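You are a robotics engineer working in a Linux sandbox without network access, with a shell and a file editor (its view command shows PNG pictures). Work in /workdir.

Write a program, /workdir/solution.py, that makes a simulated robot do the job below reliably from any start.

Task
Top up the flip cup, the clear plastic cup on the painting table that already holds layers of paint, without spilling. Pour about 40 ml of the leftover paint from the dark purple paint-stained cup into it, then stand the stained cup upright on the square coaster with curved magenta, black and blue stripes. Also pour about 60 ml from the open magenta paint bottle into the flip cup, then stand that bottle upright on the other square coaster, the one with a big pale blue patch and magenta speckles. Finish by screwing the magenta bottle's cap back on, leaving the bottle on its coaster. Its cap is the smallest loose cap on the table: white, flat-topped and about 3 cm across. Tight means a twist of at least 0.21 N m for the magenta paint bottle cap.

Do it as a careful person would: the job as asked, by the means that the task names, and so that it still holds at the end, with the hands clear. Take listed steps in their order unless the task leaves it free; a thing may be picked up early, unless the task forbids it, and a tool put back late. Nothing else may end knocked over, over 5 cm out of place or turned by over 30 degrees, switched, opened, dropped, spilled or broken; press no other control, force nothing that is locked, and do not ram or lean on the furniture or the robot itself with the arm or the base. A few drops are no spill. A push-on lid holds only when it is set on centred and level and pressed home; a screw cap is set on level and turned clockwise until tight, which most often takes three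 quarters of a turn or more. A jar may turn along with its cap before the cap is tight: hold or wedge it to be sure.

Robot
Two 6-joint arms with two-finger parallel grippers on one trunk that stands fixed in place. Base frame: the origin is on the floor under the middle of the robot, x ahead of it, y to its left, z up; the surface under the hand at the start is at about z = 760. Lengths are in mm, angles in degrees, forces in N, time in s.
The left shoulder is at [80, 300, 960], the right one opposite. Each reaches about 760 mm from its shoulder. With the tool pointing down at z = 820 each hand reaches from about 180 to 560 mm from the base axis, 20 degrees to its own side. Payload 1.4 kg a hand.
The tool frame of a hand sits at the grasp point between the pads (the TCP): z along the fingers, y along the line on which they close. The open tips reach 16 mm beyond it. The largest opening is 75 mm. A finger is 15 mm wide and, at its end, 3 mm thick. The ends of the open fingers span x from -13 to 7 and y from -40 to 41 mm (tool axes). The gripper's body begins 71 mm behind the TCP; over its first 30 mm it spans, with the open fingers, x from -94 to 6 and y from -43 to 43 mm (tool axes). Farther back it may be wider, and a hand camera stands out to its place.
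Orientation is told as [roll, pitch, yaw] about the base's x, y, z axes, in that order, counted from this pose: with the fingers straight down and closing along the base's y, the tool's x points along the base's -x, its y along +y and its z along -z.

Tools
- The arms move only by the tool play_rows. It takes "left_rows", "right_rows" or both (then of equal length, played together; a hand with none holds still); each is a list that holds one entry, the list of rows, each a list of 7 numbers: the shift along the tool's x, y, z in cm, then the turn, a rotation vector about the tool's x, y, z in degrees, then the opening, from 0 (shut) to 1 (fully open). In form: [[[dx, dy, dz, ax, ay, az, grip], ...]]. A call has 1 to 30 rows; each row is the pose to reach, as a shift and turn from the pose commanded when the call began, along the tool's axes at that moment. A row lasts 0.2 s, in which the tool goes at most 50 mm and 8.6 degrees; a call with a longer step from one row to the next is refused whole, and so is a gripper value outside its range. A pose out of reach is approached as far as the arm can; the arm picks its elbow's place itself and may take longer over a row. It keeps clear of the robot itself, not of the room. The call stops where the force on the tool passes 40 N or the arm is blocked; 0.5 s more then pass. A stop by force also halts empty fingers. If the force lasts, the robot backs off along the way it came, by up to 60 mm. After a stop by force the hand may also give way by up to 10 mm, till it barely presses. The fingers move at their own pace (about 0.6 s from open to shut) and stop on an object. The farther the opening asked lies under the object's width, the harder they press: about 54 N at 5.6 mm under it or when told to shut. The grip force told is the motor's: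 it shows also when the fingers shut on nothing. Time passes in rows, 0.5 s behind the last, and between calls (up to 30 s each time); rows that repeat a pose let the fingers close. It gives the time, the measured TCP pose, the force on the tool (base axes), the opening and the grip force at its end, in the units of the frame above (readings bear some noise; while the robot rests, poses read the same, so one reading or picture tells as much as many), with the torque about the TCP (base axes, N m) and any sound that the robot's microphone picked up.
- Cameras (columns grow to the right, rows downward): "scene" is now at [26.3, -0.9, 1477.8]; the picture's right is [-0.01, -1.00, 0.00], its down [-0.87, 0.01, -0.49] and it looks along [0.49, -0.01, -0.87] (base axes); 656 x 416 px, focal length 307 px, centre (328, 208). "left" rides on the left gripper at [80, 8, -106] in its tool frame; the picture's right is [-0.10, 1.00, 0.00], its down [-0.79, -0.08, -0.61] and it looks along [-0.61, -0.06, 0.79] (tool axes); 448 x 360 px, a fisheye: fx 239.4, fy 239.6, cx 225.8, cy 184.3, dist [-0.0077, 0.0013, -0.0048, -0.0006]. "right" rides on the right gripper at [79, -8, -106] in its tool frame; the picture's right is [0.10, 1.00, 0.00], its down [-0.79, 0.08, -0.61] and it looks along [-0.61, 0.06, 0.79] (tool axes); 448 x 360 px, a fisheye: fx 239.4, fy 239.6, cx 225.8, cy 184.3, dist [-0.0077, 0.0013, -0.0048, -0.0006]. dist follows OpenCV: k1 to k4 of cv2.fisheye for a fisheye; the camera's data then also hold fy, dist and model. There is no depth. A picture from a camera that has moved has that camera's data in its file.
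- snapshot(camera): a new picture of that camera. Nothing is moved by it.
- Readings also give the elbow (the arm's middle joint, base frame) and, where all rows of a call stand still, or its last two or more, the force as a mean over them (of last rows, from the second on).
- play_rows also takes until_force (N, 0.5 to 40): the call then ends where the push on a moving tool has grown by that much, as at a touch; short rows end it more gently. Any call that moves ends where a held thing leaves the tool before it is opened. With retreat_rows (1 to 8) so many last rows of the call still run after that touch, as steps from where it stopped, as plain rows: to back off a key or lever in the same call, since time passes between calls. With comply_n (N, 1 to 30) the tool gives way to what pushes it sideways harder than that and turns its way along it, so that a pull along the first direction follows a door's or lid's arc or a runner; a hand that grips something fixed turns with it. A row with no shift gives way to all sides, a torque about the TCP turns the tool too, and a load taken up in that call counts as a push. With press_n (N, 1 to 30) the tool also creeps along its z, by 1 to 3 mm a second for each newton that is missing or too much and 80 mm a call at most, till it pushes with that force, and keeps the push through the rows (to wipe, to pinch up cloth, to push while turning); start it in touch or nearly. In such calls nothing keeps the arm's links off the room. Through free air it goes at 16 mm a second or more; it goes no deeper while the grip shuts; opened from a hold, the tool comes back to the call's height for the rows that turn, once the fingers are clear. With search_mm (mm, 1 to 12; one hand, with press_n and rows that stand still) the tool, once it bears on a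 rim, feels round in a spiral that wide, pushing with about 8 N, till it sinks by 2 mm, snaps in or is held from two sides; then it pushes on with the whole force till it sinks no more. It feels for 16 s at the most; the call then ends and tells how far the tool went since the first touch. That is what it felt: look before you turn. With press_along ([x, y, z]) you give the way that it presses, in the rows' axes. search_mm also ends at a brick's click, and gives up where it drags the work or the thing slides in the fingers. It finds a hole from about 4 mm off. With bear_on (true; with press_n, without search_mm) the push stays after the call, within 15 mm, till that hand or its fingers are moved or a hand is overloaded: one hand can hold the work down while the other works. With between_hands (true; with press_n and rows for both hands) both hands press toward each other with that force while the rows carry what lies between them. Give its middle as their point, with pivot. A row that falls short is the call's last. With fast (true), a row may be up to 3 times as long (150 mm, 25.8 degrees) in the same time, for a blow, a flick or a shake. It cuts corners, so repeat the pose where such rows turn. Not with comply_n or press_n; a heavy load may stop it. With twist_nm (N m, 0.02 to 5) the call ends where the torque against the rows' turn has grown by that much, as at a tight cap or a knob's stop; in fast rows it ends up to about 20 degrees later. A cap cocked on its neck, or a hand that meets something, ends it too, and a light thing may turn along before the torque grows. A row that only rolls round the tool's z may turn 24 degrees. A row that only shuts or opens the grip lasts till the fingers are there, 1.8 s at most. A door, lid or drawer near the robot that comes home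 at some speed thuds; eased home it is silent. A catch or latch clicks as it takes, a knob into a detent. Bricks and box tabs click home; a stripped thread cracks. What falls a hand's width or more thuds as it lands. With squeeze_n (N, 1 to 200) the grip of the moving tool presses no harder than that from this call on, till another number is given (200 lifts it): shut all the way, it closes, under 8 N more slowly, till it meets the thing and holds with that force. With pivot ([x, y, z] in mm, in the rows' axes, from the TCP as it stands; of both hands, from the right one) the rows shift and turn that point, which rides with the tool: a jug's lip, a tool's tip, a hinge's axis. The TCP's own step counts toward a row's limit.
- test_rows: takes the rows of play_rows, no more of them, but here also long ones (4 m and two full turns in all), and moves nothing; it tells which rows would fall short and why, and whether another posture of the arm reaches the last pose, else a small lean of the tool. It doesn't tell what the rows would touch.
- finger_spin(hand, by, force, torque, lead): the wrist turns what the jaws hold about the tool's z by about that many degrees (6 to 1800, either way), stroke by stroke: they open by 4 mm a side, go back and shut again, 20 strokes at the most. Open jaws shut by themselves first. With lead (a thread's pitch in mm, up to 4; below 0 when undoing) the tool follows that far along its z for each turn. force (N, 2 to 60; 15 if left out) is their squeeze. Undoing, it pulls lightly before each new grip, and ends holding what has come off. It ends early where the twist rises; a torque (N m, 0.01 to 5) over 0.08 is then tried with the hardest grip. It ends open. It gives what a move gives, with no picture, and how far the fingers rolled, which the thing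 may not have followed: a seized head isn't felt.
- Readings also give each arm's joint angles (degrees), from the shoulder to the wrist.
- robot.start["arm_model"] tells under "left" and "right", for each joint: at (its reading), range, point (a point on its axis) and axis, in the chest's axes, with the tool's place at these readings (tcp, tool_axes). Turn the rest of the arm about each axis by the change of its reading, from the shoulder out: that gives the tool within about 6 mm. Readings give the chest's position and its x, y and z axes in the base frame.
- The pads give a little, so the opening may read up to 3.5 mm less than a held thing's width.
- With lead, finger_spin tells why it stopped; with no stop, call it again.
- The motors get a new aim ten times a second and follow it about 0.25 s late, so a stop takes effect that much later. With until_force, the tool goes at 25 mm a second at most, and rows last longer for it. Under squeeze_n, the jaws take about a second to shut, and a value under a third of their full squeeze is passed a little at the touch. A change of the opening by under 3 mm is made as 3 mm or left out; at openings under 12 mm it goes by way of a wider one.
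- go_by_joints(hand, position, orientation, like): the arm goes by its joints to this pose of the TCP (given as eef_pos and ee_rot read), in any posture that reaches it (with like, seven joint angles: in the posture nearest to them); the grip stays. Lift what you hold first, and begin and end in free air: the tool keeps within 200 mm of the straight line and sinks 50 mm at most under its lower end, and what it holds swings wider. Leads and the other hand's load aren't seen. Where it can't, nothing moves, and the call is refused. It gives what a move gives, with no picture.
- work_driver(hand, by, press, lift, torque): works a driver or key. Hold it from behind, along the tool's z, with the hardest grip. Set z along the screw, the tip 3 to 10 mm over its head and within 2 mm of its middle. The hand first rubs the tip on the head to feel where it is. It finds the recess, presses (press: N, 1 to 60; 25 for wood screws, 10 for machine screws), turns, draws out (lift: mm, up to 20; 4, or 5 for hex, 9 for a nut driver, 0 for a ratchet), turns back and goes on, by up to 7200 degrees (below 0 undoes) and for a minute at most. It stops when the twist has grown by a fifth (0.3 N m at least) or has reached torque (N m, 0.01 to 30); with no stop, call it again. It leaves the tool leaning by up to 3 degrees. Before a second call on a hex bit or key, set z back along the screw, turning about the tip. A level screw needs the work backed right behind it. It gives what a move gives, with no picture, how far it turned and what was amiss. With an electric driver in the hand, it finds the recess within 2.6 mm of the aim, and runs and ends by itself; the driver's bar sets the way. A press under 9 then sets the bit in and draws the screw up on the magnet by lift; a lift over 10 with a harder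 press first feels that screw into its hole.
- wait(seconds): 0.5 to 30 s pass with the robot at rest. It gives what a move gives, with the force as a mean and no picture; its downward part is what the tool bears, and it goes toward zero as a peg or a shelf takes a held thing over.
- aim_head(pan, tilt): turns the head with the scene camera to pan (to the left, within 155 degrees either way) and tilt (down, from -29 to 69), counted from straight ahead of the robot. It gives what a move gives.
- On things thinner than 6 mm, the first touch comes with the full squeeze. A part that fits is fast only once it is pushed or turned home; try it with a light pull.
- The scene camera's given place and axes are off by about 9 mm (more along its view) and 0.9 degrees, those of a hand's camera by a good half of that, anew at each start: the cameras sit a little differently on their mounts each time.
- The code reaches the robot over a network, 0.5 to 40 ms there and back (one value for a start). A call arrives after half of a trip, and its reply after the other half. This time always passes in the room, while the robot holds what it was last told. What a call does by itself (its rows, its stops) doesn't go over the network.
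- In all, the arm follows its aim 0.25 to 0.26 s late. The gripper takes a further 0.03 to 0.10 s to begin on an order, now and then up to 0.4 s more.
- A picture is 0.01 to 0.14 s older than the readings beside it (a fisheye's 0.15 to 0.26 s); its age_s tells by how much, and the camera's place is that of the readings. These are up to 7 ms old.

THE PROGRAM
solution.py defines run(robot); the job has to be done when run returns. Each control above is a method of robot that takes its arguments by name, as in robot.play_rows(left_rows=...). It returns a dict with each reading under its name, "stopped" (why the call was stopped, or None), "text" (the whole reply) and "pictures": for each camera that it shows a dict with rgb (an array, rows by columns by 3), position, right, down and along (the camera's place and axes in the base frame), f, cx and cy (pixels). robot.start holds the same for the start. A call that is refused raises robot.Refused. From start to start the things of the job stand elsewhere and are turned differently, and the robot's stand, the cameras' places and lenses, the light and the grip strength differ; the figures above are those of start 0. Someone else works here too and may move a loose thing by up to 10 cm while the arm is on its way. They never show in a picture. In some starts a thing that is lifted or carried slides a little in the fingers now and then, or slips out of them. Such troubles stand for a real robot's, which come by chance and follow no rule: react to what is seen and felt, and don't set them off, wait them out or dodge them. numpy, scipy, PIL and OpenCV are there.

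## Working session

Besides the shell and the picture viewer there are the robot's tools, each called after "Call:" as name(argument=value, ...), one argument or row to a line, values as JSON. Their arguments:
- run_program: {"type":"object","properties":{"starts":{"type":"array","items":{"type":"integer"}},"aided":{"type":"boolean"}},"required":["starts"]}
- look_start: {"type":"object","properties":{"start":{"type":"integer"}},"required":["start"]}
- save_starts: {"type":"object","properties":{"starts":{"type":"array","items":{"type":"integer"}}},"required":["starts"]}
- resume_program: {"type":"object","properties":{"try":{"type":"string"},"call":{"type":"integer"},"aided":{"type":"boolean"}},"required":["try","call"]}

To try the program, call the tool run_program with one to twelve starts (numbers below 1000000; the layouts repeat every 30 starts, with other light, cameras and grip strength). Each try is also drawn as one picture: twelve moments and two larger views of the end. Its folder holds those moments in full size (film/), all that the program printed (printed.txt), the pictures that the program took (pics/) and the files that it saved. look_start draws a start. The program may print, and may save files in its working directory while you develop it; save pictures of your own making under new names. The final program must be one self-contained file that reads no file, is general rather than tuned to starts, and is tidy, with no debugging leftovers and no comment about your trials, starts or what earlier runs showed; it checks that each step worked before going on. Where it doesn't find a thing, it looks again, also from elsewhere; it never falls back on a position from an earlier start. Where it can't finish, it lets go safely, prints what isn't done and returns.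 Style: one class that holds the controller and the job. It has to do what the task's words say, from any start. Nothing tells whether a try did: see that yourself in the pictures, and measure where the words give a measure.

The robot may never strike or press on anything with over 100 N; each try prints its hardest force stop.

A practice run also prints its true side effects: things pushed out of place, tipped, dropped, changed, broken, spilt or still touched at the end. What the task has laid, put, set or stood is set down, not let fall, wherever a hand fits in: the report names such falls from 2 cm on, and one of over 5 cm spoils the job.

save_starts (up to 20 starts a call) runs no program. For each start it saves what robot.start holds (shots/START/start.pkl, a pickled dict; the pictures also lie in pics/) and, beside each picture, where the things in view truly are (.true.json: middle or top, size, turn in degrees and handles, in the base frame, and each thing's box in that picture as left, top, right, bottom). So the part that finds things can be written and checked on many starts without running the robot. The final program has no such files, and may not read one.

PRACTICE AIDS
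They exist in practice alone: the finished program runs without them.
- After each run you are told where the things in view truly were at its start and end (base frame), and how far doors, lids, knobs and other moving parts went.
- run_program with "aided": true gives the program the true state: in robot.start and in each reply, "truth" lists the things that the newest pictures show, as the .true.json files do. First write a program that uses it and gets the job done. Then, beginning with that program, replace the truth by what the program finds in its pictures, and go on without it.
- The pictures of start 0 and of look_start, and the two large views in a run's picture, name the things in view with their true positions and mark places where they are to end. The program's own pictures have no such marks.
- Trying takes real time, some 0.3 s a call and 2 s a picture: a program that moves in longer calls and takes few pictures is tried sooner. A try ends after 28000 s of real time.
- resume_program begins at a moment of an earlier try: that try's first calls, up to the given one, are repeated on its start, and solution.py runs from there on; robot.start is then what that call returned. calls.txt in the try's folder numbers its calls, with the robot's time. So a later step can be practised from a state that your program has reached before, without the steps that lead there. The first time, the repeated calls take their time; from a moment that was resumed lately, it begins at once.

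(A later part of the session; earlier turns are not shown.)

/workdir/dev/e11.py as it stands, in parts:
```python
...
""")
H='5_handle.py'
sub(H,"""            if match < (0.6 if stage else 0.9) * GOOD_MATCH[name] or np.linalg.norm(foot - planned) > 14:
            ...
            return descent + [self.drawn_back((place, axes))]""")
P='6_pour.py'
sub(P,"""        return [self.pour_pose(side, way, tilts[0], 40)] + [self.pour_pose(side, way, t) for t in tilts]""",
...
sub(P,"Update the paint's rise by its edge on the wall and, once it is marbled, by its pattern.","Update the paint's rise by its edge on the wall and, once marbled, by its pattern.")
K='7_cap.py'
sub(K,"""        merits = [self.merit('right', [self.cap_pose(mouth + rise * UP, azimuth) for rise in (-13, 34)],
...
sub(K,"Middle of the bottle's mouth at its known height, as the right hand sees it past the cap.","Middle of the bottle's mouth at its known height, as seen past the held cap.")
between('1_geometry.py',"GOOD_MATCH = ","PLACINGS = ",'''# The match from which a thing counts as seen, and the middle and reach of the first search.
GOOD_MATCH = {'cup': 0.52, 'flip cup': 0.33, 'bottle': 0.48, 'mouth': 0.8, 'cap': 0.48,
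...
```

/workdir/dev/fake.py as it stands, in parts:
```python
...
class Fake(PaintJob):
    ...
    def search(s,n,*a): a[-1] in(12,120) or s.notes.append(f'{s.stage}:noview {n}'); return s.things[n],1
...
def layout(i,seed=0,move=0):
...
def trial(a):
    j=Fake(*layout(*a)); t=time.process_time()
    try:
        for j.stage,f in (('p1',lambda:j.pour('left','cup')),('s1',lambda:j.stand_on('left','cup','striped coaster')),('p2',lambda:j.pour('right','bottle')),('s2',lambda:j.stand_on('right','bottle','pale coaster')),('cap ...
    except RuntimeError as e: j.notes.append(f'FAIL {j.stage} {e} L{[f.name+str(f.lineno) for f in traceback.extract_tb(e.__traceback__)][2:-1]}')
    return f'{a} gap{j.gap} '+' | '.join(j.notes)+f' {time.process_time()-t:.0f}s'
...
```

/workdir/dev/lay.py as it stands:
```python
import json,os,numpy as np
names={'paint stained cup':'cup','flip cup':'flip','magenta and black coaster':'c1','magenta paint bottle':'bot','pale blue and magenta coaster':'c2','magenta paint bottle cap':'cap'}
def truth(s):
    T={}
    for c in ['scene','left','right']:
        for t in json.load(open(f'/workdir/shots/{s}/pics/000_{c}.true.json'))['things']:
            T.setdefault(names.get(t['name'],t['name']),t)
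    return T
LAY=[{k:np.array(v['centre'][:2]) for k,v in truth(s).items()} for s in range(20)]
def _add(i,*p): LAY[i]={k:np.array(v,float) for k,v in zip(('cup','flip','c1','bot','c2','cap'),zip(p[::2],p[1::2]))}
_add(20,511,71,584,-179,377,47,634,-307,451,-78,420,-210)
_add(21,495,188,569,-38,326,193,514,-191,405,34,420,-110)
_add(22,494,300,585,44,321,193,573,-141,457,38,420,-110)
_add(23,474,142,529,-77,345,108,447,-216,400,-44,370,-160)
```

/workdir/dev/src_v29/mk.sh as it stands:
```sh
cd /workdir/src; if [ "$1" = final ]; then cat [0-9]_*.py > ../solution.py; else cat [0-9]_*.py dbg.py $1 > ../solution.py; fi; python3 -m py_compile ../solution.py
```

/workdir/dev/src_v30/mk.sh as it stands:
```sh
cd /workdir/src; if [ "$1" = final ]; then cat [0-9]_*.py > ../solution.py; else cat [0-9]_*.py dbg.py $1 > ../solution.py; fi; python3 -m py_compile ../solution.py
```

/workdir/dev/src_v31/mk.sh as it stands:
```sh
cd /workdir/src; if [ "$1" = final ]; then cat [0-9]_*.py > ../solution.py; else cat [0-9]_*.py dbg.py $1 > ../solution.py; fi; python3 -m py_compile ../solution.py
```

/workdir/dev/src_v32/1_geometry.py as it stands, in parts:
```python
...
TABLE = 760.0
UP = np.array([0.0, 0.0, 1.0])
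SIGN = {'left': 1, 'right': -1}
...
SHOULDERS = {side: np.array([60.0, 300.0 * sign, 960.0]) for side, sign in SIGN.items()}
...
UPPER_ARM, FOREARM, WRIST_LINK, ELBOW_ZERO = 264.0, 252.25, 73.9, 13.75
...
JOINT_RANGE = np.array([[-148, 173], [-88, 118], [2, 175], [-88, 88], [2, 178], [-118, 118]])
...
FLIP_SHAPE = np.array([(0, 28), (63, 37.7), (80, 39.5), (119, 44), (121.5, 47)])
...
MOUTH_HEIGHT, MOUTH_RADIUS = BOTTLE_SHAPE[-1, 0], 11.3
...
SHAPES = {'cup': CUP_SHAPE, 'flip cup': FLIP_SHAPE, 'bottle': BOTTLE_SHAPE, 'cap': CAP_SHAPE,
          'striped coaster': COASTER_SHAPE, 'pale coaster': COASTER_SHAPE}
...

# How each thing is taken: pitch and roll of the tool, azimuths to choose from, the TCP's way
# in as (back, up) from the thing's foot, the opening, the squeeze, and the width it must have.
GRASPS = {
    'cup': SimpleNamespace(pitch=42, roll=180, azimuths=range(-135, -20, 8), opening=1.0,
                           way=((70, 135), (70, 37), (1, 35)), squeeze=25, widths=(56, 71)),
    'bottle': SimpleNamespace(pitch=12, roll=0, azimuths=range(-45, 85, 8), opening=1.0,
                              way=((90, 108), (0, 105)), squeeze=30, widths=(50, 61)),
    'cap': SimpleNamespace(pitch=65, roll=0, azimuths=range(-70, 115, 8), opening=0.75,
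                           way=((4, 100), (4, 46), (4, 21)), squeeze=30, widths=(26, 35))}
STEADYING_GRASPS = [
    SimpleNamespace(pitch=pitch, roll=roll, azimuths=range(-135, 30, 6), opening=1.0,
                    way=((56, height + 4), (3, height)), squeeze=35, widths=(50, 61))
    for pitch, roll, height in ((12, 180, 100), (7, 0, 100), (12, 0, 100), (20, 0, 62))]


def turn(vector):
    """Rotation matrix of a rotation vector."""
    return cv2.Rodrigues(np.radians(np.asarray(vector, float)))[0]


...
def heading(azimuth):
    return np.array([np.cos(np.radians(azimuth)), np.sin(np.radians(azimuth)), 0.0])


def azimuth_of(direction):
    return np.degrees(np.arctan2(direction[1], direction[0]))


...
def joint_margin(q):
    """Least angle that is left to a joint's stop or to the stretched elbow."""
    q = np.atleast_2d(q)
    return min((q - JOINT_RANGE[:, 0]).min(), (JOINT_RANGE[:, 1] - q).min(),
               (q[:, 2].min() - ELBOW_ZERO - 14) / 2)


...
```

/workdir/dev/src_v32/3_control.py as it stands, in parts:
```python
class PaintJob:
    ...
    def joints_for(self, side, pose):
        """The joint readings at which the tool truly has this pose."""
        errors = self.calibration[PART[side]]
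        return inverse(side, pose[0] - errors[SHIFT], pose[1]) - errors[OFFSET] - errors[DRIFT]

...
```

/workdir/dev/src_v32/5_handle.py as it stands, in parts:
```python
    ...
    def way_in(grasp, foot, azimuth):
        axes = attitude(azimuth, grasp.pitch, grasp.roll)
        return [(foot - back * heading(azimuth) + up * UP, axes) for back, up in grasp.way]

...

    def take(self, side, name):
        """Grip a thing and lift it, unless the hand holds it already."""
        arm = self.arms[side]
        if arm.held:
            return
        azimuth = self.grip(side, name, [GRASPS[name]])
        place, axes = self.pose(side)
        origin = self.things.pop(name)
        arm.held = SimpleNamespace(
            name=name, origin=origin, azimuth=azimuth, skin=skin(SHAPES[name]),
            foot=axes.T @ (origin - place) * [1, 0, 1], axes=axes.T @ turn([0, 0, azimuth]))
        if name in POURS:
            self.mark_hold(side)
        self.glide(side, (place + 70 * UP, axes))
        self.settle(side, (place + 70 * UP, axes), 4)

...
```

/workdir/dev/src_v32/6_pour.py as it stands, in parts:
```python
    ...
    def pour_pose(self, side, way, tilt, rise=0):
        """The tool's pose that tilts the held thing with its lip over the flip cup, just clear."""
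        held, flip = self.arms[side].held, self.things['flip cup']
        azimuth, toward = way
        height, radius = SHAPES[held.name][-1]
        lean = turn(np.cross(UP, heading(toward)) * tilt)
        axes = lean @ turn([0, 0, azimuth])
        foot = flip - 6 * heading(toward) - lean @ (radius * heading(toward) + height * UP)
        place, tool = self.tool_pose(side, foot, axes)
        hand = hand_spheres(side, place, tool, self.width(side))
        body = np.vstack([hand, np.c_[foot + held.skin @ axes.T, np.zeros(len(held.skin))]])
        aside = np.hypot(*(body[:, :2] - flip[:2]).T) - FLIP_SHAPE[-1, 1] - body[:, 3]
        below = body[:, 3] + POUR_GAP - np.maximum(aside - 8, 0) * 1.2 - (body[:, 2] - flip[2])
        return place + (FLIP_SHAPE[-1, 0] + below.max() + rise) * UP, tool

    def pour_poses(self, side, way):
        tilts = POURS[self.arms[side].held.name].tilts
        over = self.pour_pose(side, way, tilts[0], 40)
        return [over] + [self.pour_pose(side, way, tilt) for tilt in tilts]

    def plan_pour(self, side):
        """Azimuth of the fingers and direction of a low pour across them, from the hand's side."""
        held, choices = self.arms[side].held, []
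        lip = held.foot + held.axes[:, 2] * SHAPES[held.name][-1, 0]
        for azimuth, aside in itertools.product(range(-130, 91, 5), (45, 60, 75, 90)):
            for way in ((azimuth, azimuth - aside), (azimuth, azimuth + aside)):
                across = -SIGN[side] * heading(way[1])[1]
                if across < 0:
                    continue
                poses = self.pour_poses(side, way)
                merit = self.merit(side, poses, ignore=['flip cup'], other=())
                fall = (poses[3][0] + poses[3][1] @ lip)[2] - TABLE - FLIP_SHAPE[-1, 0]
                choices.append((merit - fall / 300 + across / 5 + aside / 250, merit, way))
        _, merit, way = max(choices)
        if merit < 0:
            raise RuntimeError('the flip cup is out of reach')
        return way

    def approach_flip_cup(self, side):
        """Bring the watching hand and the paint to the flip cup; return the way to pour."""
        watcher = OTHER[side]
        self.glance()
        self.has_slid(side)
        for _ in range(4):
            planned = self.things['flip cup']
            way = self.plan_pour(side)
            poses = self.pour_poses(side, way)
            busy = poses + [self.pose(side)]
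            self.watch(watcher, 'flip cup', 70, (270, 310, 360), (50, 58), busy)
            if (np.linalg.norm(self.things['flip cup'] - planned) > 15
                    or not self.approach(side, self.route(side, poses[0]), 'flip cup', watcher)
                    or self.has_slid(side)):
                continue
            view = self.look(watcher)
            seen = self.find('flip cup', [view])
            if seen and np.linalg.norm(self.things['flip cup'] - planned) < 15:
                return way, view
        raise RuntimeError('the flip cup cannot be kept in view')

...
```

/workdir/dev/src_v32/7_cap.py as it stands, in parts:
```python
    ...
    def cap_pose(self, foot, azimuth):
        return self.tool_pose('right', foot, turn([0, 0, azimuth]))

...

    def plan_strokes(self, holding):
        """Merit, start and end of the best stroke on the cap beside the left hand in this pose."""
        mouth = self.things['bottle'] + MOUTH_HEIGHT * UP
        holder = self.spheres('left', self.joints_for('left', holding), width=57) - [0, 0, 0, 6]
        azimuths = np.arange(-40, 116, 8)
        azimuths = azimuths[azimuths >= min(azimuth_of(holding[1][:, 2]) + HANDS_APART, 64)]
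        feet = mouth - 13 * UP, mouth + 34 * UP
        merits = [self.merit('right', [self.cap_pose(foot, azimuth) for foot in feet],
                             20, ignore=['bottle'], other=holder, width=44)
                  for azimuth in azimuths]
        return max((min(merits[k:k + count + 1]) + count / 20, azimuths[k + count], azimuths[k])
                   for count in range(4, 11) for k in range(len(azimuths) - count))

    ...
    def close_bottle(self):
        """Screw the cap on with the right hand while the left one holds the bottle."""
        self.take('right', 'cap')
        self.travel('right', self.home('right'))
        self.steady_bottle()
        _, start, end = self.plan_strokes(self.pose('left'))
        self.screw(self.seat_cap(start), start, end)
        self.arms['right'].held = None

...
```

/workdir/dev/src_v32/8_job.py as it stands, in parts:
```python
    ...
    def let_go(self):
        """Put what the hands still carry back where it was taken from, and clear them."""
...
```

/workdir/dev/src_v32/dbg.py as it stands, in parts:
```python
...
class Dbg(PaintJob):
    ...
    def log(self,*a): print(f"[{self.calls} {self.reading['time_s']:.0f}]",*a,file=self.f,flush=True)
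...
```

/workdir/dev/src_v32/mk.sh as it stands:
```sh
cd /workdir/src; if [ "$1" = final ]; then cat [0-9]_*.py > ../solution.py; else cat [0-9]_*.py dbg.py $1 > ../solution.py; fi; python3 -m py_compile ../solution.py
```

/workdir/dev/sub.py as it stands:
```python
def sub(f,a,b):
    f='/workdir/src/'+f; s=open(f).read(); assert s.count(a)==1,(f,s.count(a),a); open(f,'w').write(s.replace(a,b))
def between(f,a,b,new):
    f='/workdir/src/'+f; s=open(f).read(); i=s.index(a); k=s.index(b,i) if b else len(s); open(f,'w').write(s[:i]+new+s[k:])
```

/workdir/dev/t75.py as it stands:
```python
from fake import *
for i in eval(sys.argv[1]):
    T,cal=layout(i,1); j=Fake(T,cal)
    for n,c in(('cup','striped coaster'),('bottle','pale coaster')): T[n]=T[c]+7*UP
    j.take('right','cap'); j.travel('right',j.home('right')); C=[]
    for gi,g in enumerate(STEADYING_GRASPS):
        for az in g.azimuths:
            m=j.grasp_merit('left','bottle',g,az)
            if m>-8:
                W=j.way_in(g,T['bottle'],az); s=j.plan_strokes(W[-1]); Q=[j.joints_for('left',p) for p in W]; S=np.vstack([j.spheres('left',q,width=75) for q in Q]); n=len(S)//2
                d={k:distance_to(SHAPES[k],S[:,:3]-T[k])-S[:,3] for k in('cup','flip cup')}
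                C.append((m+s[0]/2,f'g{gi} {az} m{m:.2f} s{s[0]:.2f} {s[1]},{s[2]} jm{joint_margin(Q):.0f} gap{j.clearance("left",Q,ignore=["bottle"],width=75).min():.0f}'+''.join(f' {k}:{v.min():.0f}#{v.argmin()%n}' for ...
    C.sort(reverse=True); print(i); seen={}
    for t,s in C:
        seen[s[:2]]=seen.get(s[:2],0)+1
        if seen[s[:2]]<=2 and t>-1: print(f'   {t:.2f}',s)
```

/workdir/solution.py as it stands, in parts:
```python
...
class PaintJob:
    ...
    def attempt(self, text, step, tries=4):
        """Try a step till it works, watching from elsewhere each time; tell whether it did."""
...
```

```bash
cd /workdir/dev; sed -i 's/def _add(i,\*p): LAY\[i\]={\(.*\)}$/def _add(i,*p): LAY.append({\1})/' lay.py; export OMP_NUM_THREADS=1; python3 fake.py '[(22,s) for s in range(10)]' | cut -c1-400; python3 t75.py '(22,)'
```

```text
(22, 0) gap(24, 'p1 left') w | cup p42 -71/0.7 | w | way(-65, -140)/0.9 cam360,-135 | down -79 | w | bottle p12 19/1.0 | way(10, 85)/1.0 cam310,105 | down 19 | cap p65 18/0.8 | w | bottle p12 -9/0.9 | FAIL cap the right hand has no clear way L['seat_cap1635', 'travel1054'] 10s
(22, 1) gap(24, 'p1 left') w | cup p42 -71/0.7 | w | way(-65, -140)/0.9 cam360,-135 | down -79 | w | bottle p12 11/1.0 | way(10, 85)/1.0 cam310,105 | down 19 | cap p65 18/0.8 | w | bottle p12 -9/0.9 | FAIL cap the right hand has no clear way L['seat_cap1635', 'travel1054'] 9s
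(22, 2) gap(2, 'end right') w | cup p42 -71/0.7 | w | way(-65, -140)/0.9 cam360,-135 | down -79 | w | bottle p12 19/1.0 | way(10, 85)/1.0 cam310,105 | down 19 | cap p65 18/0.8 | w | bottle p12 -9/0.9 | stroke 64,24/0.4 10s
(22, 3) gap(24, 'p1 left') w | cup p42 -71/0.7 | w | way(-70, -145)/0.9 cam360,-135 | down -79 | w | bottle p12 35/1.0 | way(10, 85)/1.0 cam310,105 | down 19 | cap p65 18/0.8 | w | bottle p12 -9/0.9 | FAIL cap the right hand has no clear way L['seat_cap1635', 'travel1054'] 9s
(22, 4) gap(24, 'p1 left') w | cup p42 -71/0.7 | w | way(-60, -135)/0.9 cam360,-135 | down -79 | w | bottle p12 19/1.0 | way(10, 85)/1.0 cam310,105 | down 19 | cap p65 18/0.8 | w | bottle p12 -9/0.9 | FAIL cap the right hand has no clear way L['seat_cap1635', 'travel1054'] 8s
(22, 5) gap(24, 'p1 left') w | cup p42 -71/0.7 | w | way(-60, -135)/0.9 cam360,-120 | down -79 | w | bottle p12 11/1.0 | way(10, 85)/1.0 cam270,105 | down 19 | cap p65 18/0.8 | w | bottle p12 -9/0.9 | FAIL cap the right hand has no clear way L['seat_cap1635', 'travel1054'] 8s
(22, 6) gap(24, 'p1 left') w | cup p42 -71/0.7 | w | way(-65, -140)/0.9 cam360,-135 | down -79 | w | bottle p12 19/1.0 | way(10, 85)/1.0 cam310,105 | down 19 | cap p65 18/0.8 | w | bottle p12 -9/0.9 | FAIL cap the right hand has no clear way L['seat_cap1635', 'travel1054'] 9s
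(22, 7) gap(24, 'p1 left') w | cup p42 -71/0.7 | w | way(-70, -145)/0.9 cam360,-135 | down -79 | w | bottle p12 19/1.0 | way(10, 85)/1.0 cam310,105 | down 19 | cap p65 18/0.8 | w | bottle p12 -9/0.9 | FAIL cap the right hand has no clear way L['seat_cap1635', 'travel1054'] 9s
(22, 8) gap(24, 'p1 left') w | cup p42 -71/0.7 | w | way(-70, -145)/0.9 cam360,-135 | down -79 | w | bottle p12 35/1.0 | way(10, 85)/1.0 cam310,105 | down 19 | cap p65 18/0.8 | w | bottle p12 -9/0.9 | FAIL cap the right hand has no clear way L['seat_cap1635', 'travel1054'] 8s
(22, 9) gap(1, 'end right') w | cup p42 -71/0.7 | w | way(-65, -140)/0.9 cam360,-135 | down -79 | w | bottle p12 19/1.0 | way(10, 85)/1.0 cam310,105 | down 19 | cap p65 18/0.8 | w | bottle p12 -9/0.9 | stroke 56,24/0.3 10s
22
```

```bash
cd /workdir/dev; cat > t79.py <<'E'
from fake import *
import lay
print([(i,*L['c2'].astype(int).tolist()) for i,L in enumerate(LAY)])
for pitch in (65,60,55,50,45):
  for spot in ((457,40),(480,60),(473,-20)):
    T,cal=layout(22,0); j=Fake(T,cal); GRASPS['cap'].pitch=pitch
    j.take('right','cap'); mouth=np.r_[spot,767+170.]
    out=[]
    for az in range(-8,116,8):
        Q=np.array([j.joints_for('right',j.cap_pose(mouth+r*UP,az)) for r in (-13,34)])
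        m=np.r_[np.minimum(Q-JOINT_RANGE[:,0],JOINT_RANGE[:,1]-Q).min(0),(Q[:,2].min()-ELBOW_ZERO-14)/2]
        out.append(f'{az}:{m.min():.0f}#{m.argmin()}')
    print(pitch,spot,' '.join(out))
E
OMP_NUM_THREADS=1 python3 t79.py
```

```text
[(0, 441, -2), (1, 420, -17), (2, 369, -34), (3, 357, -48), (4, 434, 15), (5, 330, -38), (6, 442, -26), (7, 458, -78), (8, 424, -112), (9, 473, -62), (10, 362, -9), (11, 429, -110), (12, 445, -23), (13, 380, -30), (14, 392, -115), (15, 338, 41), (16, 352, 37), (17, 422, -35), (18, 330, -108), (19, 361, -36), (20, 451, -78), (21, 405, 34), (22, 457, 38), (23, 400, -44)]
65 (457, 40) -8:-11#6 0:-10#6 8:-8#6 16:-8#6 24:-4#6 32:-1#6 40:-0#6 48:-1#6 56:-3#6 64:-7#6 72:-8#6 80:-10#6 88:-11#6 96:-13#6 104:-15#3 112:-21#3
65 (480, 60) -8:-17#6 0:-16#6 8:-15#6 16:-14#6 24:-13#6 32:-12#6 40:-12#6 48:-12#6 56:-13#6 64:-13#6 72:-14#6 80:-16#6 88:-17#6 96:-19#6 104:-21#6 112:-26#3
65 (473, -20) -8:2#6 0:6#6 8:8#6 16:9#6 24:10#6 32:10#6 40:10#6 48:10#6 56:9#6 64:7#6 72:4#6 80:0#6 88:-8#6 96:-11#3 104:-16#3 112:-21#3
60 (457, 40) -8:-8#6 0:-0#6 8:5#6 16:7#6 24:9#6 32:10#6 40:11#6 48:10#6 56:9#6 64:8#6 72:5#6 80:1#6 88:-8#6 96:-10#6 104:-12#6 112:-18#3
60 (480, 60) -8:-14#6 0:-12#6 8:-11#6 16:-9#6 24:-8#6 32:-8#6 40:-7#6 48:-8#6 56:-8#6 64:-9#6 72:-10#6 80:-12#6 88:-14#6 96:-16#6 104:-19#6 112:-23#3
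60 (473, -20) -8:10#6 0:12#6 8:14#6 16:16#6 24:16#6 32:17#6 40:17#6 48:16#6 56:15#6 64:13#6 72:11#6 80:8#6 88:4#6 96:-7#3 104:-14#3 112:-20#3
55 (457, 40) -8:3#6 0:9#6 8:12#6 16:14#6 24:16#6 32:17#6 40:17#6 48:17#6 56:16#6 64:15#6 72:12#6 80:9#6 88:4#6 96:-7#6 104:-10#6 112:-16#3
55 (480, 60) -8:-11#6 0:-9#6 8:-2#6 16:4#6 24:7#6 32:8#6 40:9#6 48:8#6 56:7#6 64:4#6 72:-0#6 80:-8#6 88:-11#6 96:-13#6 104:-17#6 112:-21#3
55 (473, -20) -8:15#6 0:17#6 8:19#6 16:21#6 24:22#6 32:22#6 40:22#6 48:21#6 56:20#6 64:19#6 72:16#6 80:13#6 88:9#6 96:3#6 104:-11#3 112:-19#3
50 (457, 40) -8:10#6 0:14#6 8:17#6 16:20#6 24:21#6 32:22#6 40:22#6 48:22#6 56:21#6 64:20#6 72:18#6 80:15#6 88:11#6 96:4#6 104:-8#6 112:-14#3
50 (480, 60) -8:-8#6 0:4#6 8:9#6 16:12#6 24:14#6 32:15#6 40:16#6 48:16#6 56:14#6 64:13#6 72:10#6 80:5#6 88:-7#6 96:-11#6 104:-14#6 112:-19#3
50 (473, -20) -8:19#6 0:22#6 8:24#6 16:25#6 24:26#6 32:27#6 40:26#6 48:26#6 56:25#6 64:23#6 72:21#6 80:18#6 88:13#6 96:8#6 104:-9#3 112:-19#3
45 (457, 40) -8:15#6 0:19#6 8:22#6 16:24#6 24:26#6 32:27#6 40:27#6 48:27#6 56:26#6 64:24#6 72:22#6 80:19#6 88:15#6 96:10#6 104:-2#6 112:-12#3
45 (480, 60) -8:5#6 0:11#6 8:15#6 16:18#6 24:20#6 32:21#6 40:21#6 48:21#6 56:20#6 64:18#6 72:16#6 80:12#6 88:6#6 96:-8#6 104:-12#6 112:-17#6
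45 (473, -20) -8:23#6 0:26#6 8:28#6 16:29#6 24:30#6 32:31#6 40:30#6 48:30#6 56:29#6 64:27#6 72:24#6 80:21#6 88:17#6 96:11#6 104:0#3 112:-19#3
```

```bash
cd /workdir/dev; cat > e12.py <<'E'
from sub import *
between('1_geometry.py',"# How each thing is taken","\n\ndef turn(",'''# How each thing is taken: pitch and roll of the tool, azimuths to choose from, the TCP's way
# in as (back, up) from the thing's foot, the opening, the squeeze, and the width it must have.
# A flatter grasp of the cap reaches farther.
CAP_GRASPS = [
    SimpleNamespace(pitch=pitch, roll=0, azimuths=range(-70, 115, 8), opening=0.75,
                    way=((back, 100), (back, 46), (back, up)), squeeze=30, widths=(26, 35))
    for pitch, back, up in ((65, 4, 21), (60, 5, 20.7), (55, 5.7, 20.5), (49, 6.5, 20))]
STEADYING_GRASPS = [
    SimpleNamespace(pitch=pitch, roll=roll, azimuths=range(-135, 30, 6), opening=1.0,
                    way=((56, height + 4), (3, height)), squeeze=35, widths=(50, 61))
    for pitch, roll, height in ((12, 180, 100), (7, 0, 100), (12, 0, 100), (20, 0, 62))]
GRASPS = {
    'cup': SimpleNamespace(pitch=42, roll=180, azimuths=range(-135, -20, 8), opening=1.0,
                           way=((70, 135), (70, 37), (1, 35)), squeeze=25, widths=(56, 71)),
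    'bottle': SimpleNamespace(pitch=12, roll=0, azimuths=range(-45, 85, 8), opening=1.0,
                              way=((90, 108), (0, 105)), squeeze=30, widths=(50, 61)),
    'cap': CAP_GRASPS[0]}
''')
sub('5_handle.py','def take(self, side, name):','def take(self, side, name, grasp=None):')
sub('5_handle.py','[GRASPS[name]])','[grasp or GRASPS[name]])')
sub('7_cap.py','''    def plan_strokes(''','''    def cap_grasp(self):
        """The steepest grasp of the cap with which the right hand can turn it on the bottle."""
        mouth = self.things['bottle'] + MOUTH_HEIGHT * UP
        for grasp in CAP_GRASPS:
            poses = [self.way_in(grasp, mouth + 34 * UP, azimuth)[-1] for azimuth in (24, 64)]
            if joint_margin([self.joints_for('right', pose) for pose in poses]) > 6:
                break
        return grasp

    def plan_strokes(''')
sub('7_cap.py','''        self.take('right', 'cap')
''','''        if self.failures == 2:
            self.let_go()
        self.take('right', 'cap', self.cap_grasp())
''')
E
python3 e12.py; cat > gen.py <<'E'
import numpy as np
from lay import LAY
K=('cup','flip','c1','bot','c2')
REL=np.array([[L[k]-L['cap'] for k in K] for L in LAY]); LO,HI=REL.min(0),REL.max(0)
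D=np.min([[[np.linalg.norm(L[a]-L[b]) for b in K+('cap',)] for a in K+('cap',)] for L in LAY],0)
def make(n,wide=0.1):
    r=np.random.default_rng(n)
    while 1:
        cap=np.array([r.choice([370,420,470],p=[.4,.45,.15]),r.choice([-210,-160,-110])],float)
        P=np.vstack([cap+LO+(HI-LO)*r.uniform(-wide,1+wide,(5,2)),cap])
        d=np.linalg.norm(P[:,None]-P,axis=-1)
        if (d>=np.minimum(D*.93,[[130]*5+[80]]*5+[[80]*6])).all() and P[1,0]<650 and P[3,0]<730: return dict(zip(K+('cap',),P))
if __name__=='__main__':
    print(np.c_[LO,HI]); print(D.round()); print([tuple(L['cap'].tolist()) for L in LAY])
E
python3 gen.py; export OMP_NUM_THREADS=1; python3 fake.py '[(22,s) for s in range(4)]+[(i,1) for i in (0,4,9,12,20,21)]' | sed 's/.*| cap p/cap p/'
```

```text
[[  48.  281.  110.  445.]
 [  86.   31.  176.  243.]
 [-101.  234.  -25.  419.]
 [  70.  -97.  247.   22.]
 [ -48.   95.   38.  184.]]
[[  0. 119. 133. 323. 161. 295.]
 [119.   0. 190. 119. 128. 128.]
 [133. 190.   0. 330. 145. 248.]
 [323. 119. 330.   0. 147.  72.]
 [161. 128. 145. 147.   0.  98.]
 [295. 128. 248.  72.  98.   0.]]
[(420.0, -110.0), (420.0, -160.0), (370.0, -210.0), (370.0, -160.0), (470.0, -160.0), (370.0, -160.0), (420.0, -210.0), (420.0, -210.0), (420.0, -210.0), (470.0, -160.0), (370.0, -160.0), (420.0, -210.0), (470.0, -160.0), (370.0, -160.0), (420.0, -210.0), (370.0, -110.0), (370.0, -110.0), (470.0, -160.0), (370.0, -210.0), (370.0, -160.0), (420.0, -210.0), (420.0, -110.0), (420.0, -110.0), (370.0, -160.0)]
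cap p60 18/0.8 | w | bottle p12 -87/0.9 | stroke 72,8/0.5 9s
cap p60 26/0.8 | w | bottle p7 -87/0.8 | stroke 72,16/0.8 10s
cap p60 18/0.8 | w | bottle p7 -81/0.7 | stroke 80,8/1.0 10s
cap p60 18/0.8 | w | bottle p7 -87/0.8 | stroke 72,16/0.8 9s
cap p65 2/0.8 | w | bottle p12 -105/0.9 | stroke 72,0/1.3 6s
cap p65 18/0.8 | w | bottle p12 -3/0.9 | stroke 88,32/0.6 9s
cap p65 90/0.7 | w | bottle p7 -45/0.9 | stroke 72,-8/1.1 10s
cap p65 18/0.8 | w | bottle p12 -45/1.0 | stroke 72,-8/0.7 10s
cap p65 18/0.8 | w | bottle p7 9/0.8 | stroke 80,48/0.8 7s
cap p65 26/0.8 | w | bottle p20 -105/0.6 | stroke 88,8/1.0 7s
```

```bash
cd /workdir/dev; cat > t80.py <<'E'
import fake, gen, sys, re
from fake import *
def one(n):
    LAY.append(gen.make(n,WIDE)); L=LAY[-1]
    r=trial((len(LAY)-1,n+1)); 
    return n,{k:v.round().astype(int).tolist() for k,v in L.items()},r
WIDE=float(sys.argv[2]) if len(sys.argv)>2 else .12
if __name__=='__main__':
    import multiprocessing as mp
    for n,L,r in mp.Pool(2).imap(one,eval(sys.argv[1])):
        print(n,*[f'{k}{v[0]},{v[1]}' for k,v in L.items()],r.split(') ',1)[1],flush=True)
E
export OMP_NUM_THREADS=1; timeout 560 python3 t80.py 'range(110)' > /tmp/s1.txt; wc -l /tmp/s1.txt; grep -E "FAIL|noview|limit|/-" /tmp/s1.txt | cut -c1-420
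```

```text
110 /tmp/s1.txt
10 cup518,220 flip599,-166 c1380,34 bot668,-288 c2453,-92 cap420,-210 gap(24, 'p1 left') w | cup p42 -79/0.7 | FAIL p1 the flip cup is out of reach L['pour47', 'approach_flip_cup1498'] 1s
30 cup520,235 flip649,-143 c1390,44 bot604,-251 c2443,-90 cap470,-210 gap(24, 'p1 left') w | cup p42 -79/0.7 | FAIL p1 the flip cup is out of reach L['pour47', 'approach_flip_cup1498'] 1s
83 cup446,167 flip524,-13 c1282,171 bot586,-157 c2326,18 cap370,-160 gap(-2, 'cap left') w | cup p42 -79/0.7 | way(-75, -120)/1.0 cam360,-105 | down -79 | w | bottle p12 19/0.9 | way(15, 90)/1.0 cam270,90 | down 83 | cap p65 26/0.8 | w | bottle p12 -117/-1.6 | stroke 112,32/1.5 8s
```

```bash
cd /workdir/dev; cat > t81.py <<'E'
from fake import *
T,cal=layout(20,0); j=Fake(T,cal); j.take('left','cup')
for k in list(T): 
    if k!='flip cup': T.pop(k)
for f in ((584,-179),(599,-166),(620,-180),(649,-143),(634,-107),(600,-230)):
    T['flip cup']=np.r_[f,760.]; print(f)
    for aside in (-120,-105,-90,-75,-60,-45,-30,30,45,60,75,90,105,120):
        best=[]
        for az in range(-130,60,5):
            P=j.pour_poses('left',(az,az+aside)); Q=np.array([j.joints_for('left',p) for p in P])
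            m=np.c_[np.minimum(Q-JOINT_RANGE[:,0],JOINT_RANGE[:,1]-Q),(Q[:,2]-ELBOW_ZERO-14)/2]
            best.append((m.min(),az,np.unravel_index(m.argmin(),m.shape),P[3][0][2]))
        b=max(best)
        if b[0]>-9: print('   ',aside,f'az{b[1]} m{b[0]:.1f} pose{b[2][0]} j{b[2][1]} z{b[3]:.0f}')
E
OMP_NUM_THREADS=1 python3 t81.py; python3 - <<'E'
from lay import LAY
print([(i,*L['flip'].astype(int).tolist()) for i,L in enumerate(LAY)])
print([(i,*L['bot'].astype(int).tolist()) for i,L in enumerate(LAY)])
E
```

```text
(584, -179)
    -105 az-60 m-4.2 pose0 j5 z966
    -90 az-65 m2.7 pose0 j5 z948
    -75 az-65 m3.5 pose0 j5 z938
    -60 az-60 m-7.7 pose0 j6 z938
    60 az-25 m-7.7 pose0 j6 z938
    75 az-20 m3.4 pose0 j5 z938
    90 az-20 m2.6 pose0 j5 z948
    105 az-25 m-4.3 pose0 j5 z966
(599, -166)
    -105 az-55 m-4.9 pose0 j5 z966
    -90 az-60 m1.3 pose0 j5 z948
    -75 az-65 m3.4 pose0 j6 z938
    -60 az-60 m-8.4 pose0 j6 z938
    60 az-25 m-8.4 pose0 j5 z938
    75 az-20 m2.3 pose0 j5 z938
    90 az-20 m2.0 pose0 j5 z948
    105 az-25 m-4.6 pose0 j5 z966
(620, -180)
    -105 az-45 m-7.8 pose5 j6 z966
    -90 az-50 m-3.2 pose0 j5 z948
    -75 az-50 m-7.1 pose0 j6 z938
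    75 az-30 m-7.3 pose0 j6 z938
    90 az-30 m-2.6 pose0 j5 z948
    105 az-40 m-7.9 pose0 j5 z966
(649, -143)
    -105 az-40 m-7.4 pose5 j6 z966
    -90 az-45 m-3.8 pose0 j5 z948
    -75 az-50 m-7.5 pose0 j6 z938
    75 az-25 m-7.4 pose0 j6 z938
    90 az-25 m-2.3 pose0 j6 z948
    105 az-35 m-7.6 pose0 j5 z966
(634, -107)
    -105 az-55 m-3.8 pose0 j5 z966
    -90 az-60 m3.5 pose0 j5 z948
    -75 az-60 m4.9 pose0 j5 z938
    -60 az-55 m-4.3 pose0 j5 z938
    60 az-15 m-3.6 pose0 j5 z938
    75 az-10 m5.3 pose0 j5 z938
    90 az-10 m3.8 pose0 j5 z948
    105 az-15 m-3.7 pose0 j5 z966
(600, -230)
    -90 az-45 m-8.4 pose0 j6 z948
    90 az-45 m-8.5 pose0 j5 z948
[(0, 590, -34), (1, 594, -3), (2, 529, -70), (3, 538, -46), (4, 634, 45), (5, 520, -47), (6, 585, -68), (7, 587, -106), (8, 561, -50), (9, 612, -30), (10, 524, -35), (11, 573, -11), (12, 615, 7), (13, 486, -107), (14, 522, -23), (15, 482, 65), (16, 546, 118), (17, 589, -14), (18, 456, 33), (19, 538, -13), (20, 584, -179), (21, 569, -38), (22, 585, 44), (23, 529, -77)]
[(0, 579, -152), (1, 533, -242), (2, 440, -270), (3, 441, -169), (4, 624, -224), (5, 448, -177), (6, 634, -193), (7, 519, -247), (8, 647, -307), (9, 717, -156), (10, 511, -195), (11, 599, -252), (12, 714, -138), (13, 583, -254), (14, 568, -212), (15, 445, -157), (16, 525, -139), (17, 610, -197), (18, 547, -213), (19, 543, -177), (20, 634, -307), (21, 514, -191), (22, 573, -141), (23, 447, -216)]
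```

```bash
cd /workdir/dev; cat > e13.py <<'E'
from sub import *
P='6_pour.py'
sub(P,"        azimuth, toward = way\n","        azimuth, toward, nearer = way\n")
sub(P,"""        foot = flip - 6 * heading(toward) - lean @ (radius * heading(toward) + height * UP)
""","""        lip = flip - 6 * heading(toward) + nearer * heading(azimuth_of(SHOULDERS[side] - flip))
        foot = lip - lean @ (radius * heading(toward) + height * UP)
""")
sub(P,"tilts[0], 40)","tilts[0], 40 - 1.5 * way[2])")
between(P,"    def plan_pour(","    def approach_flip_cup(",'''    def pour_choices(self, side, nearer):
        """Score, merit and way of each pour from the hand's side; a low one scores best."""
        held = self.arms[side].held
        lip = held.foot + held.axes[:, 2] * SHAPES[held.name][-1, 0]
        for azimuth, aside in itertools.product(range(-130, 91, 5), (45, 60, 75, 90)):
            for toward in (azimuth - aside, azimuth + aside):
                way, across = (azimuth, toward, nearer), -SIGN[side] * heading(toward)[1]
                if across < 0:
                    continue
                poses = self.pour_poses(side, way)
                merit = self.merit(side, poses, ignore=['flip cup'], other=())
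                fall = (poses[3][0] + poses[3][1] @ lip)[2] - TABLE - FLIP_SHAPE[-1, 0]
                yield merit - fall / 300 + across / 5 + aside / 250, merit, way

    def plan_pour(self, side):
        """Azimuth of the fingers, direction of the pour, and how far it stays short of the middle."""
        for nearer in (0, 9, 18):
            _, merit, way = max(self.pour_choices(side, nearer))
            if merit > 0.25:
                break
        if merit < 0:
            raise RuntimeError('the flip cup is out of reach')
        return way

''')
sub(P,"Azimuth of the fingers, direction of the pour, and how far it stays short of the middle.","The fingers' azimuth, the pour's direction, and how far it stays short of the middle.")
E
python3 e13.py; export OMP_NUM_THREADS=1; python3 t80.py '(10,30)' | cut -c1-400; python3 fake.py '[(20,s) for s in range(4)]' | cut -c1-130
cat > t82.py <<'E'
from fake import *
for side,name,ys in(('left','cup',range(-260,-80,20)),('right','bottle',range(60,260,20))):
    T,cal=layout(20,0); j=Fake(T,cal); j.take(side,name)
    for k in list(T): 
        if k!='flip cup': T.pop(k)
    for y in ys:
        o=[]
        for x in range(500,700,30):
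            T['flip cup']=np.r_[x,y,760.]
            try: w=j.plan_pour(side); o.append(f'{x}:{w[2]:2d}')
            except RuntimeError: o.append(f'{x}: X'); break
        print(side,y,*o,flush=True)
E
timeout 300 python3 t82.py; python3 - <<'E'
import re,collections
L=open('/tmp/s1.txt').read().split('\n')
print(collections.Counter(re.findall(r'cap p(\d+)',' '.join(L))))
for l in L:
    m=re.search(r'cap p\d+ \S+/(\S+) .*bottle p\d+ \S+/(\S+) \| stroke (\S+)/(\S+)',l)
    if m and (float(m[1])<.3 or float(m[2])<.25 or float(m[4])<.45): print(l[:75],l[l.index('| cap p'):])
E
```

```text
10 cup518,220 flip599,-166 c1380,34 bot668,-288 c2453,-92 cap420,-210 gap(-3, 'p2 right') w | cup p42 -79/0.7 | w | way(-70, -145, 9)/0.5 cam310,-120 | down -103 | w | bottle p12 19/0.6 | way(10, 85, 0)/1.0 cam360,135 | down 51 | cap p65 18/0.8 | w | bottle p7 9/0.8 | stroke 88,48/0.9 10s
30 cup520,235 flip649,-143 c1390,44 bot604,-251 c2443,-90 cap470,-210 gap(20, 'end right') w | cup p42 -79/0.7 | w | way(-65, -140, 18)/0.3 cam360,-150 | down -103 | w | bottle p12 27/1.0 | way(10, 85, 0)/1.0 cam360,150 | down 11 | cap p65 18/0.8 | w | bottle p7 3/0.8 | stroke 88,40/0.9 11s
(20, 0) gap(-2, 'p2 right') w | cup p42 -87/0.5 | w | way(-65, -140, 0)/0.3 cam310,-120 | down -103 | w | bottle p12 19/0.6 | way(
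(20, 1) gap(-2, 'p2 right') w | cup p42 -87/0.5 | w | way(-70, -145, 0)/0.3 cam310,-120 | down -103 | w | bottle p12 19/0.6 | way(
(20, 2) gap(-3, 'p2 right') w | cup p42 -87/0.5 | w | way(-70, -145, 0)/0.4 cam310,-120 | down -103 | w | bottle p12 19/0.6 | way(
(20, 3) gap(-2, 'p2 right') w | cup p42 -95/0.5 | w | way(-70, -145, 9)/0.4 cam270,-120 | down -103 | w | bottle p12 19/0.6 | way(
left -260 500: 0 530:18 560: X
left -240 500: 0 530: 9 560:18 590: X
left -220 500: 0 530: 0 560: 9 590:18 620: X
left -200 500: 0 530: 0 560: 0 590:18 620: X
left -180 500: 0 530: 0 560: 0 590: 0 620: X
left -160 500: 0 530: 0 560: 0 590: 0 620:18 650: X
left -140 500: 0 530: 0 560: 0 590: 0 620: 9 650:18 680: X
left -120 500: 0 530: 0 560: 0 590: 0 620: 0 650:18 680: X
left -100 500: 0 530: 0 560: 0 590: 0 620: 0 650: 9 680:18
right 60 500: 0 530: 0 560: 0 590: 0 620: 0 650: 0 680: 0
right 80 500: 0 530: 0 560: 0 590: 0 620: 0 650: 0 680: 0
right 100 500: 0 530: 0 560: 0 590: 0 620: 0 650: 0 680: 0
right 120 500: 0 530: 0 560: 0 590: 0 620: 0 650: 0 680: 9
right 140 500: 0 530: 0 560: 0 590: 0 620: 0 650: 0 680:18
right 160 500: 0 530: 0 560: 0 590: 0 620: 0 650: 9 680:18
right 180 500: 0 530: 0 560: 0 590: 0 620: 0 650:18 680: X
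right 200 500: 0 530: 0 560: 0 590: 0 620: 9 650: X
right 220 500: 0 530: 0 560: 0 590: 0 620:18 650: X
right 240 500: 0 530: 0 560: 0 590: 9 620: X
Counter({'65': 102, '60': 3, '55': 2, '49': 1})
7 cup450,196 flip548,11 c1308,166 bot473,-270 c2332,1 cap370,-160 gap(-2, ' | cap p65 18/0.8 | w | bottle p12 -39/0.2 | stroke 112,32/0.7 12s
25 cup429,211 flip454,89 c1263,197 bot586,-185 c2353,19 cap370,-160 gap(3,  | cap p65 18/0.8 | w | bottle p20 -39/0.2 | stroke 104,24/1.0 14s
32 cup535,134 flip503,-115 c1341,136 bot599,-264 c2460,-2 cap420,-160 gap(1 | cap p65 26/0.3 | w | bottle p12 3/0.9 | stroke 72,40/0.4 9s
41 cup520,319 flip640,-12 c1408,240 bot593,-130 c2490,69 cap470,-110 gap(-2 | cap p49 18/0.8 | w | bottle p7 3/0.9 | stroke 72,40/0.4 9s
67 cup503,264 flip507,-128 c1362,127 bot658,-247 c2382,-31 cap420,-160 gap( | cap p65 18/0.2 | w | bottle p20 -33/0.6 | stroke 104,24/1.0 14s
83 cup446,167 flip524,-13 c1282,171 bot586,-157 c2326,18 cap370,-160 gap(-2 | cap p65 26/0.8 | w | bottle p12 -117/-1.6 | stroke 112,32/1.5 8s
88 cup463,291 flip519,-72 c1276,174 bot464,-212 c2351,49 cap370,-110 gap(8, | cap p65 26/0.8 | w | bottle p12 -111/0.1 | stroke 96,16/1.5 9s
91 cup547,263 flip569,105 c1366,316 bot603,-159 c2440,83 cap470,-110 gap(-1 | cap p55 18/0.8 | w | bottle p12 -45/1.0 | stroke 48,16/0.4 12s
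```

```bash
cd /workdir; cat > src/exp.py <<'E'

def experiment(j):
    j.attempt('survey',j.survey); c=j.things['cup'][:2]
    k=int(np.argmin([np.linalg.norm(c-p) for p in ((494,300),CUP4,(495,188),(511,71))])); j.log('case',k)
    if k==3:
        j.plan_pour=lambda side: max(j.pour_choices(side,18))[2]
        j.attempt('pour',partial(j.pour,'left','cup')); j.let_go(); return
    if k: j.cap_grasp=lambda: CAP_GRASPS[k+1]
    for text,step in (('s2',partial(j.stand_on,'right','bottle','pale coaster')),('cap',j.close_bottle),('end',j.clear_hands)):
        if not j.attempt(text,step): return
E
cd dev; python3 -c "
from lay import LAY; print(LAY[4]['cup'], LAY[0]['cup'])"; echo "CUP4=$(python3 -c "from lay import LAY; print(tuple(LAY[4]['cup'].tolist()))")" >> ../src/exp.py; cd ..; sh src/mk.sh exp.py; tail -3 solution.py; cd dev; (OMP_NUM_THREADS=1 nohup nice python3 fake.py '[(i%24,5+i//24,1) for i in range(96)]' > /tmp/s2.txt 2>&1 &)
```

```text
[565. 228.] [477. 259.]
    for text,step in (('s2',partial(j.stand_on,'right','bottle','pale coaster')),('cap',j.close_bottle),('end',j.clear_hands)):
        if not j.attempt(text,step): return
CUP4=(565.0, 228.0)
```

Call:
run_program(
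  starts=[52,34,51,50],
  aided=true,
)

```text
start 52: the program ran to its end; ended at 391 s after 267 calls; force stops 0; side effects: none; picture: runs/040_start52/film.png
truly, at the start (base frame, mm): paint stained cup middle [494.0, 300.0, 822.0], turned -66.0 degrees; flip cup middle [585.0, 44.0, 822.0], turned 109.0 degrees; magenta and black coaster middle [321.0, 193.0, 763.0], turned -178.0 degrees; magenta paint bottle middle [573.0, -141.0, 845.0], turned -82.0 degrees; pale blue and magenta coaster middle [457.0, 38.0, 763.0], turned 23.0 degrees; magenta paint bottle cap middle [420.0, -110.0, 768.0], turned -90.0 degrees; purple coated stir stick middle [700.0, -350.0, 761.0], turned -4.0 degrees; clean stir stick middle [696.0, -380.0, 761.0], turned -1.0 degrees; clean stir stick middle [692.0, -410.0, 761.0], turned 2.0 degrees; plastic riser middle [718.0, 476.0, 791.0], turned -90.0 degrees
truly, at the end (base frame, mm): paint stained cup middle [494.0, 300.0, 822.0], turned -66.0 degrees; flip cup middle [585.0, 44.0, 822.0], turned 109.0 degrees; magenta and black coaster middle [321.0, 193.0, 763.0], turned -178.0 degrees; magenta paint bottle middle [451.0, 38.0, 852.0], turned -86.0 degrees; pale blue and magenta coaster middle [458.0, 39.0, 763.0], turned 23.0 degrees; magenta paint bottle cap middle [451.0, 38.0, 932.0], turned 60.0 degrees; clean stir stick middle [696.0, -380.0, 761.0], turned -1.0 degrees; clean stir stick middle [692.0, -410.0, 761.0], turned 2.0 degrees; purple coated stir stick middle [700.0, -350.0, 761.0], turned -4.0 degrees
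The cap is tight after 259 degrees, at about 0.32 N m.

start 34: the program ran to its end; ended at 49 s after 41 calls; force stops 0; side effects: none; picture: runs/040_start34/film.png
truly, at the start (base frame, mm): paint stained cup middle [565.0, 228.0, 822.0], turned 94.0 degrees; flip cup middle [634.0, 45.0, 822.0], turned 94.0 degrees; magenta and black coaster middle [403.0, 173.0, 763.0], turned 149.0 degrees; magenta paint bottle middle [624.0, -224.0, 845.0], turned -123.0 degrees; pale blue and magenta coaster middle [434.0, 15.0, 763.0], turned -169.0 degrees; magenta paint bottle cap middle [470.0, -160.0, 768.0], turned -90.0 degrees; purple coated stir stick middle [750.0, -400.0, 761.0], turned -4.0 degrees; clean stir stick middle [746.0, -430.0, 761.0], turned -1.0 degrees; clean stir stick middle [742.0, -460.0, 761.0], turned 2.0 degrees; plastic riser middle [768.0, 426.0, 791.0], turned -90.0 degrees
truly, at the end (base frame, mm): paint stained cup middle [565.0, 228.0, 822.0], turned 94.0 degrees; flip cup middle [634.0, 45.0, 822.0], turned 94.0 degrees; magenta and black coaster middle [403.0, 173.0, 763.0], turned 149.0 degrees; magenta paint bottle middle [624.0, -224.0, 845.0], turned -123.0 degrees; pale blue and magenta coaster middle [434.0, 15.0, 763.0], turned -169.0 degrees; magenta paint bottle cap middle [470.0, -160.0, 768.0], turned -90.0 degrees
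Trouble in s2: Can't get local object 'experiment.<locals>.<lambda>'
Trouble in s2: Can't get local object 'experiment.<locals>.<lambda>'
Trouble in s2: Can't get local object 'experiment.<locals>.<lambda>'

start 51: the program ran to its end; ended at 48 s after 41 calls; force stops 0; side effects: none; picture: runs/040_start51/film.png
truly, at the start (base frame, mm): paint stained cup middle [495.0, 188.0, 822.0], turned -74.0 degrees; flip cup middle [569.0, -38.0, 822.0], turned -75.0 degrees; magenta and black coaster middle [326.0, 193.0, 763.0], turned -72.0 degrees; magenta paint bottle middle [514.0, -191.0, 845.0], turned -60.0 degrees; pale blue and magenta coaster middle [405.0, 34.0, 763.0], turned -70.0 degrees; magenta paint bottle cap middle [420.0, -110.0, 768.0], turned -90.0 degrees; purple coated stir stick middle [700.0, -350.0, 761.0], turned -4.0 degrees; clean stir stick middle [696.0, -380.0, 761.0], turned -1.0 degrees; clean stir stick middle [692.0, -410.0, 761.0], turned 2.0 degrees; plastic riser middle [718.0, 476.0, 791.0], turned -90.0 degrees; orange stained stir stick middle [668.0, 56.0, 761.0], turned -85.0 degrees; plastic riser middle [739.0, 44.0, 791.0], turned -90.0 degrees
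truly, at the end (base frame, mm): paint stained cup middle [495.0, 188.0, 822.0], turned -74.0 degrees; flip cup middle [569.0, -38.0, 822.0], turned -75.0 degrees; magenta and black coaster middle [326.0, 193.0, 763.0], turned -72.0 degrees; magenta paint bottle middle [514.0, -191.0, 845.0], turned -60.0 degrees; pale blue and magenta coaster middle [405.0, 34.0, 763.0], turned -70.0 degrees; magenta paint bottle cap middle [420.0, -110.0, 768.0], turned -90.0 degrees; toothpick middle [677.0, 255.0, 761.0], turned -66.0 degrees; clean stir stick middle [696.0, -380.0, 761.0], turned -1.0 degrees; clean stir stick middle [692.0, -410.0, 761.0], turned 2.0 degrees; purple coated stir stick middle [700.0, -350.0, 761.0], turned -4.0 degrees
Trouble in s2: Can't get local object 'experiment.<locals>.<lambda>'
Trouble in s2: Can't get local object 'experiment.<locals>.<lambda>'
Trouble in s2: Can't get local object 'experiment.<locals>.<lambda>'

start 50: the program ran to its end; ended at 47 s after 41 calls; force stops 0; side effects: none; picture: runs/040_start50/film.png
truly, at the start (base frame, mm): paint stained cup middle [511.0, 71.0, 822.0], turned -176.0 degrees; flip cup middle [584.0, -179.0, 822.0], turned -69.0 degrees; magenta and black coaster middle [377.0, 47.0, 763.0], turned 95.0 degrees; magenta paint bottle middle [634.0, -307.0, 845.0], turned -65.0 degrees; pale blue and magenta coaster middle [451.0, -78.0, 763.0], turned 1.0 degrees; magenta paint bottle cap middle [420.0, -210.0, 768.0], turned -90.0 degrees; plastic riser middle [718.0, 376.0, 791.0], turned -90.0 degrees; purple coated stir stick middle [700.0, -450.0, 761.0], turned -4.0 degrees; clean stir stick middle [696.0, -480.0, 761.0], turned -1.0 degrees; clean stir stick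 middle [692.0, -510.0, 761.0], turned 2.0 degrees; orange stained stir stick middle [668.0, -44.0, 761.0], turned -85.0 degrees; plastic riser middle [739.0, -56.0, 791.0], turned -90.0 degrees
truly, at the end (base frame, mm): paint stained cup middle [511.0, 71.0, 822.0], turned -176.0 degrees; flip cup middle [584.0, -179.0, 822.0], turned -69.0 degrees; magenta and black coaster middle [377.0, 47.0, 763.0], turned 95.0 degrees; magenta paint bottle middle [634.0, -307.0, 845.0], turned -65.0 degrees; pale blue and magenta coaster middle [451.0, -78.0, 763.0], turned 1.0 degrees; magenta paint bottle cap middle [420.0, -210.0, 768.0], turned -90.0 degrees; plastic riser middle [718.0, 376.0, 791.0], turned -90.0 degrees
Trouble in pour: Can't get local object 'experiment.<locals>.<lambda>'
Trouble in pour: Can't get local object 'experiment.<locals>.<lambda>'
Trouble in pour: Can't get local object 'experiment.<locals>.<lambda>'
```

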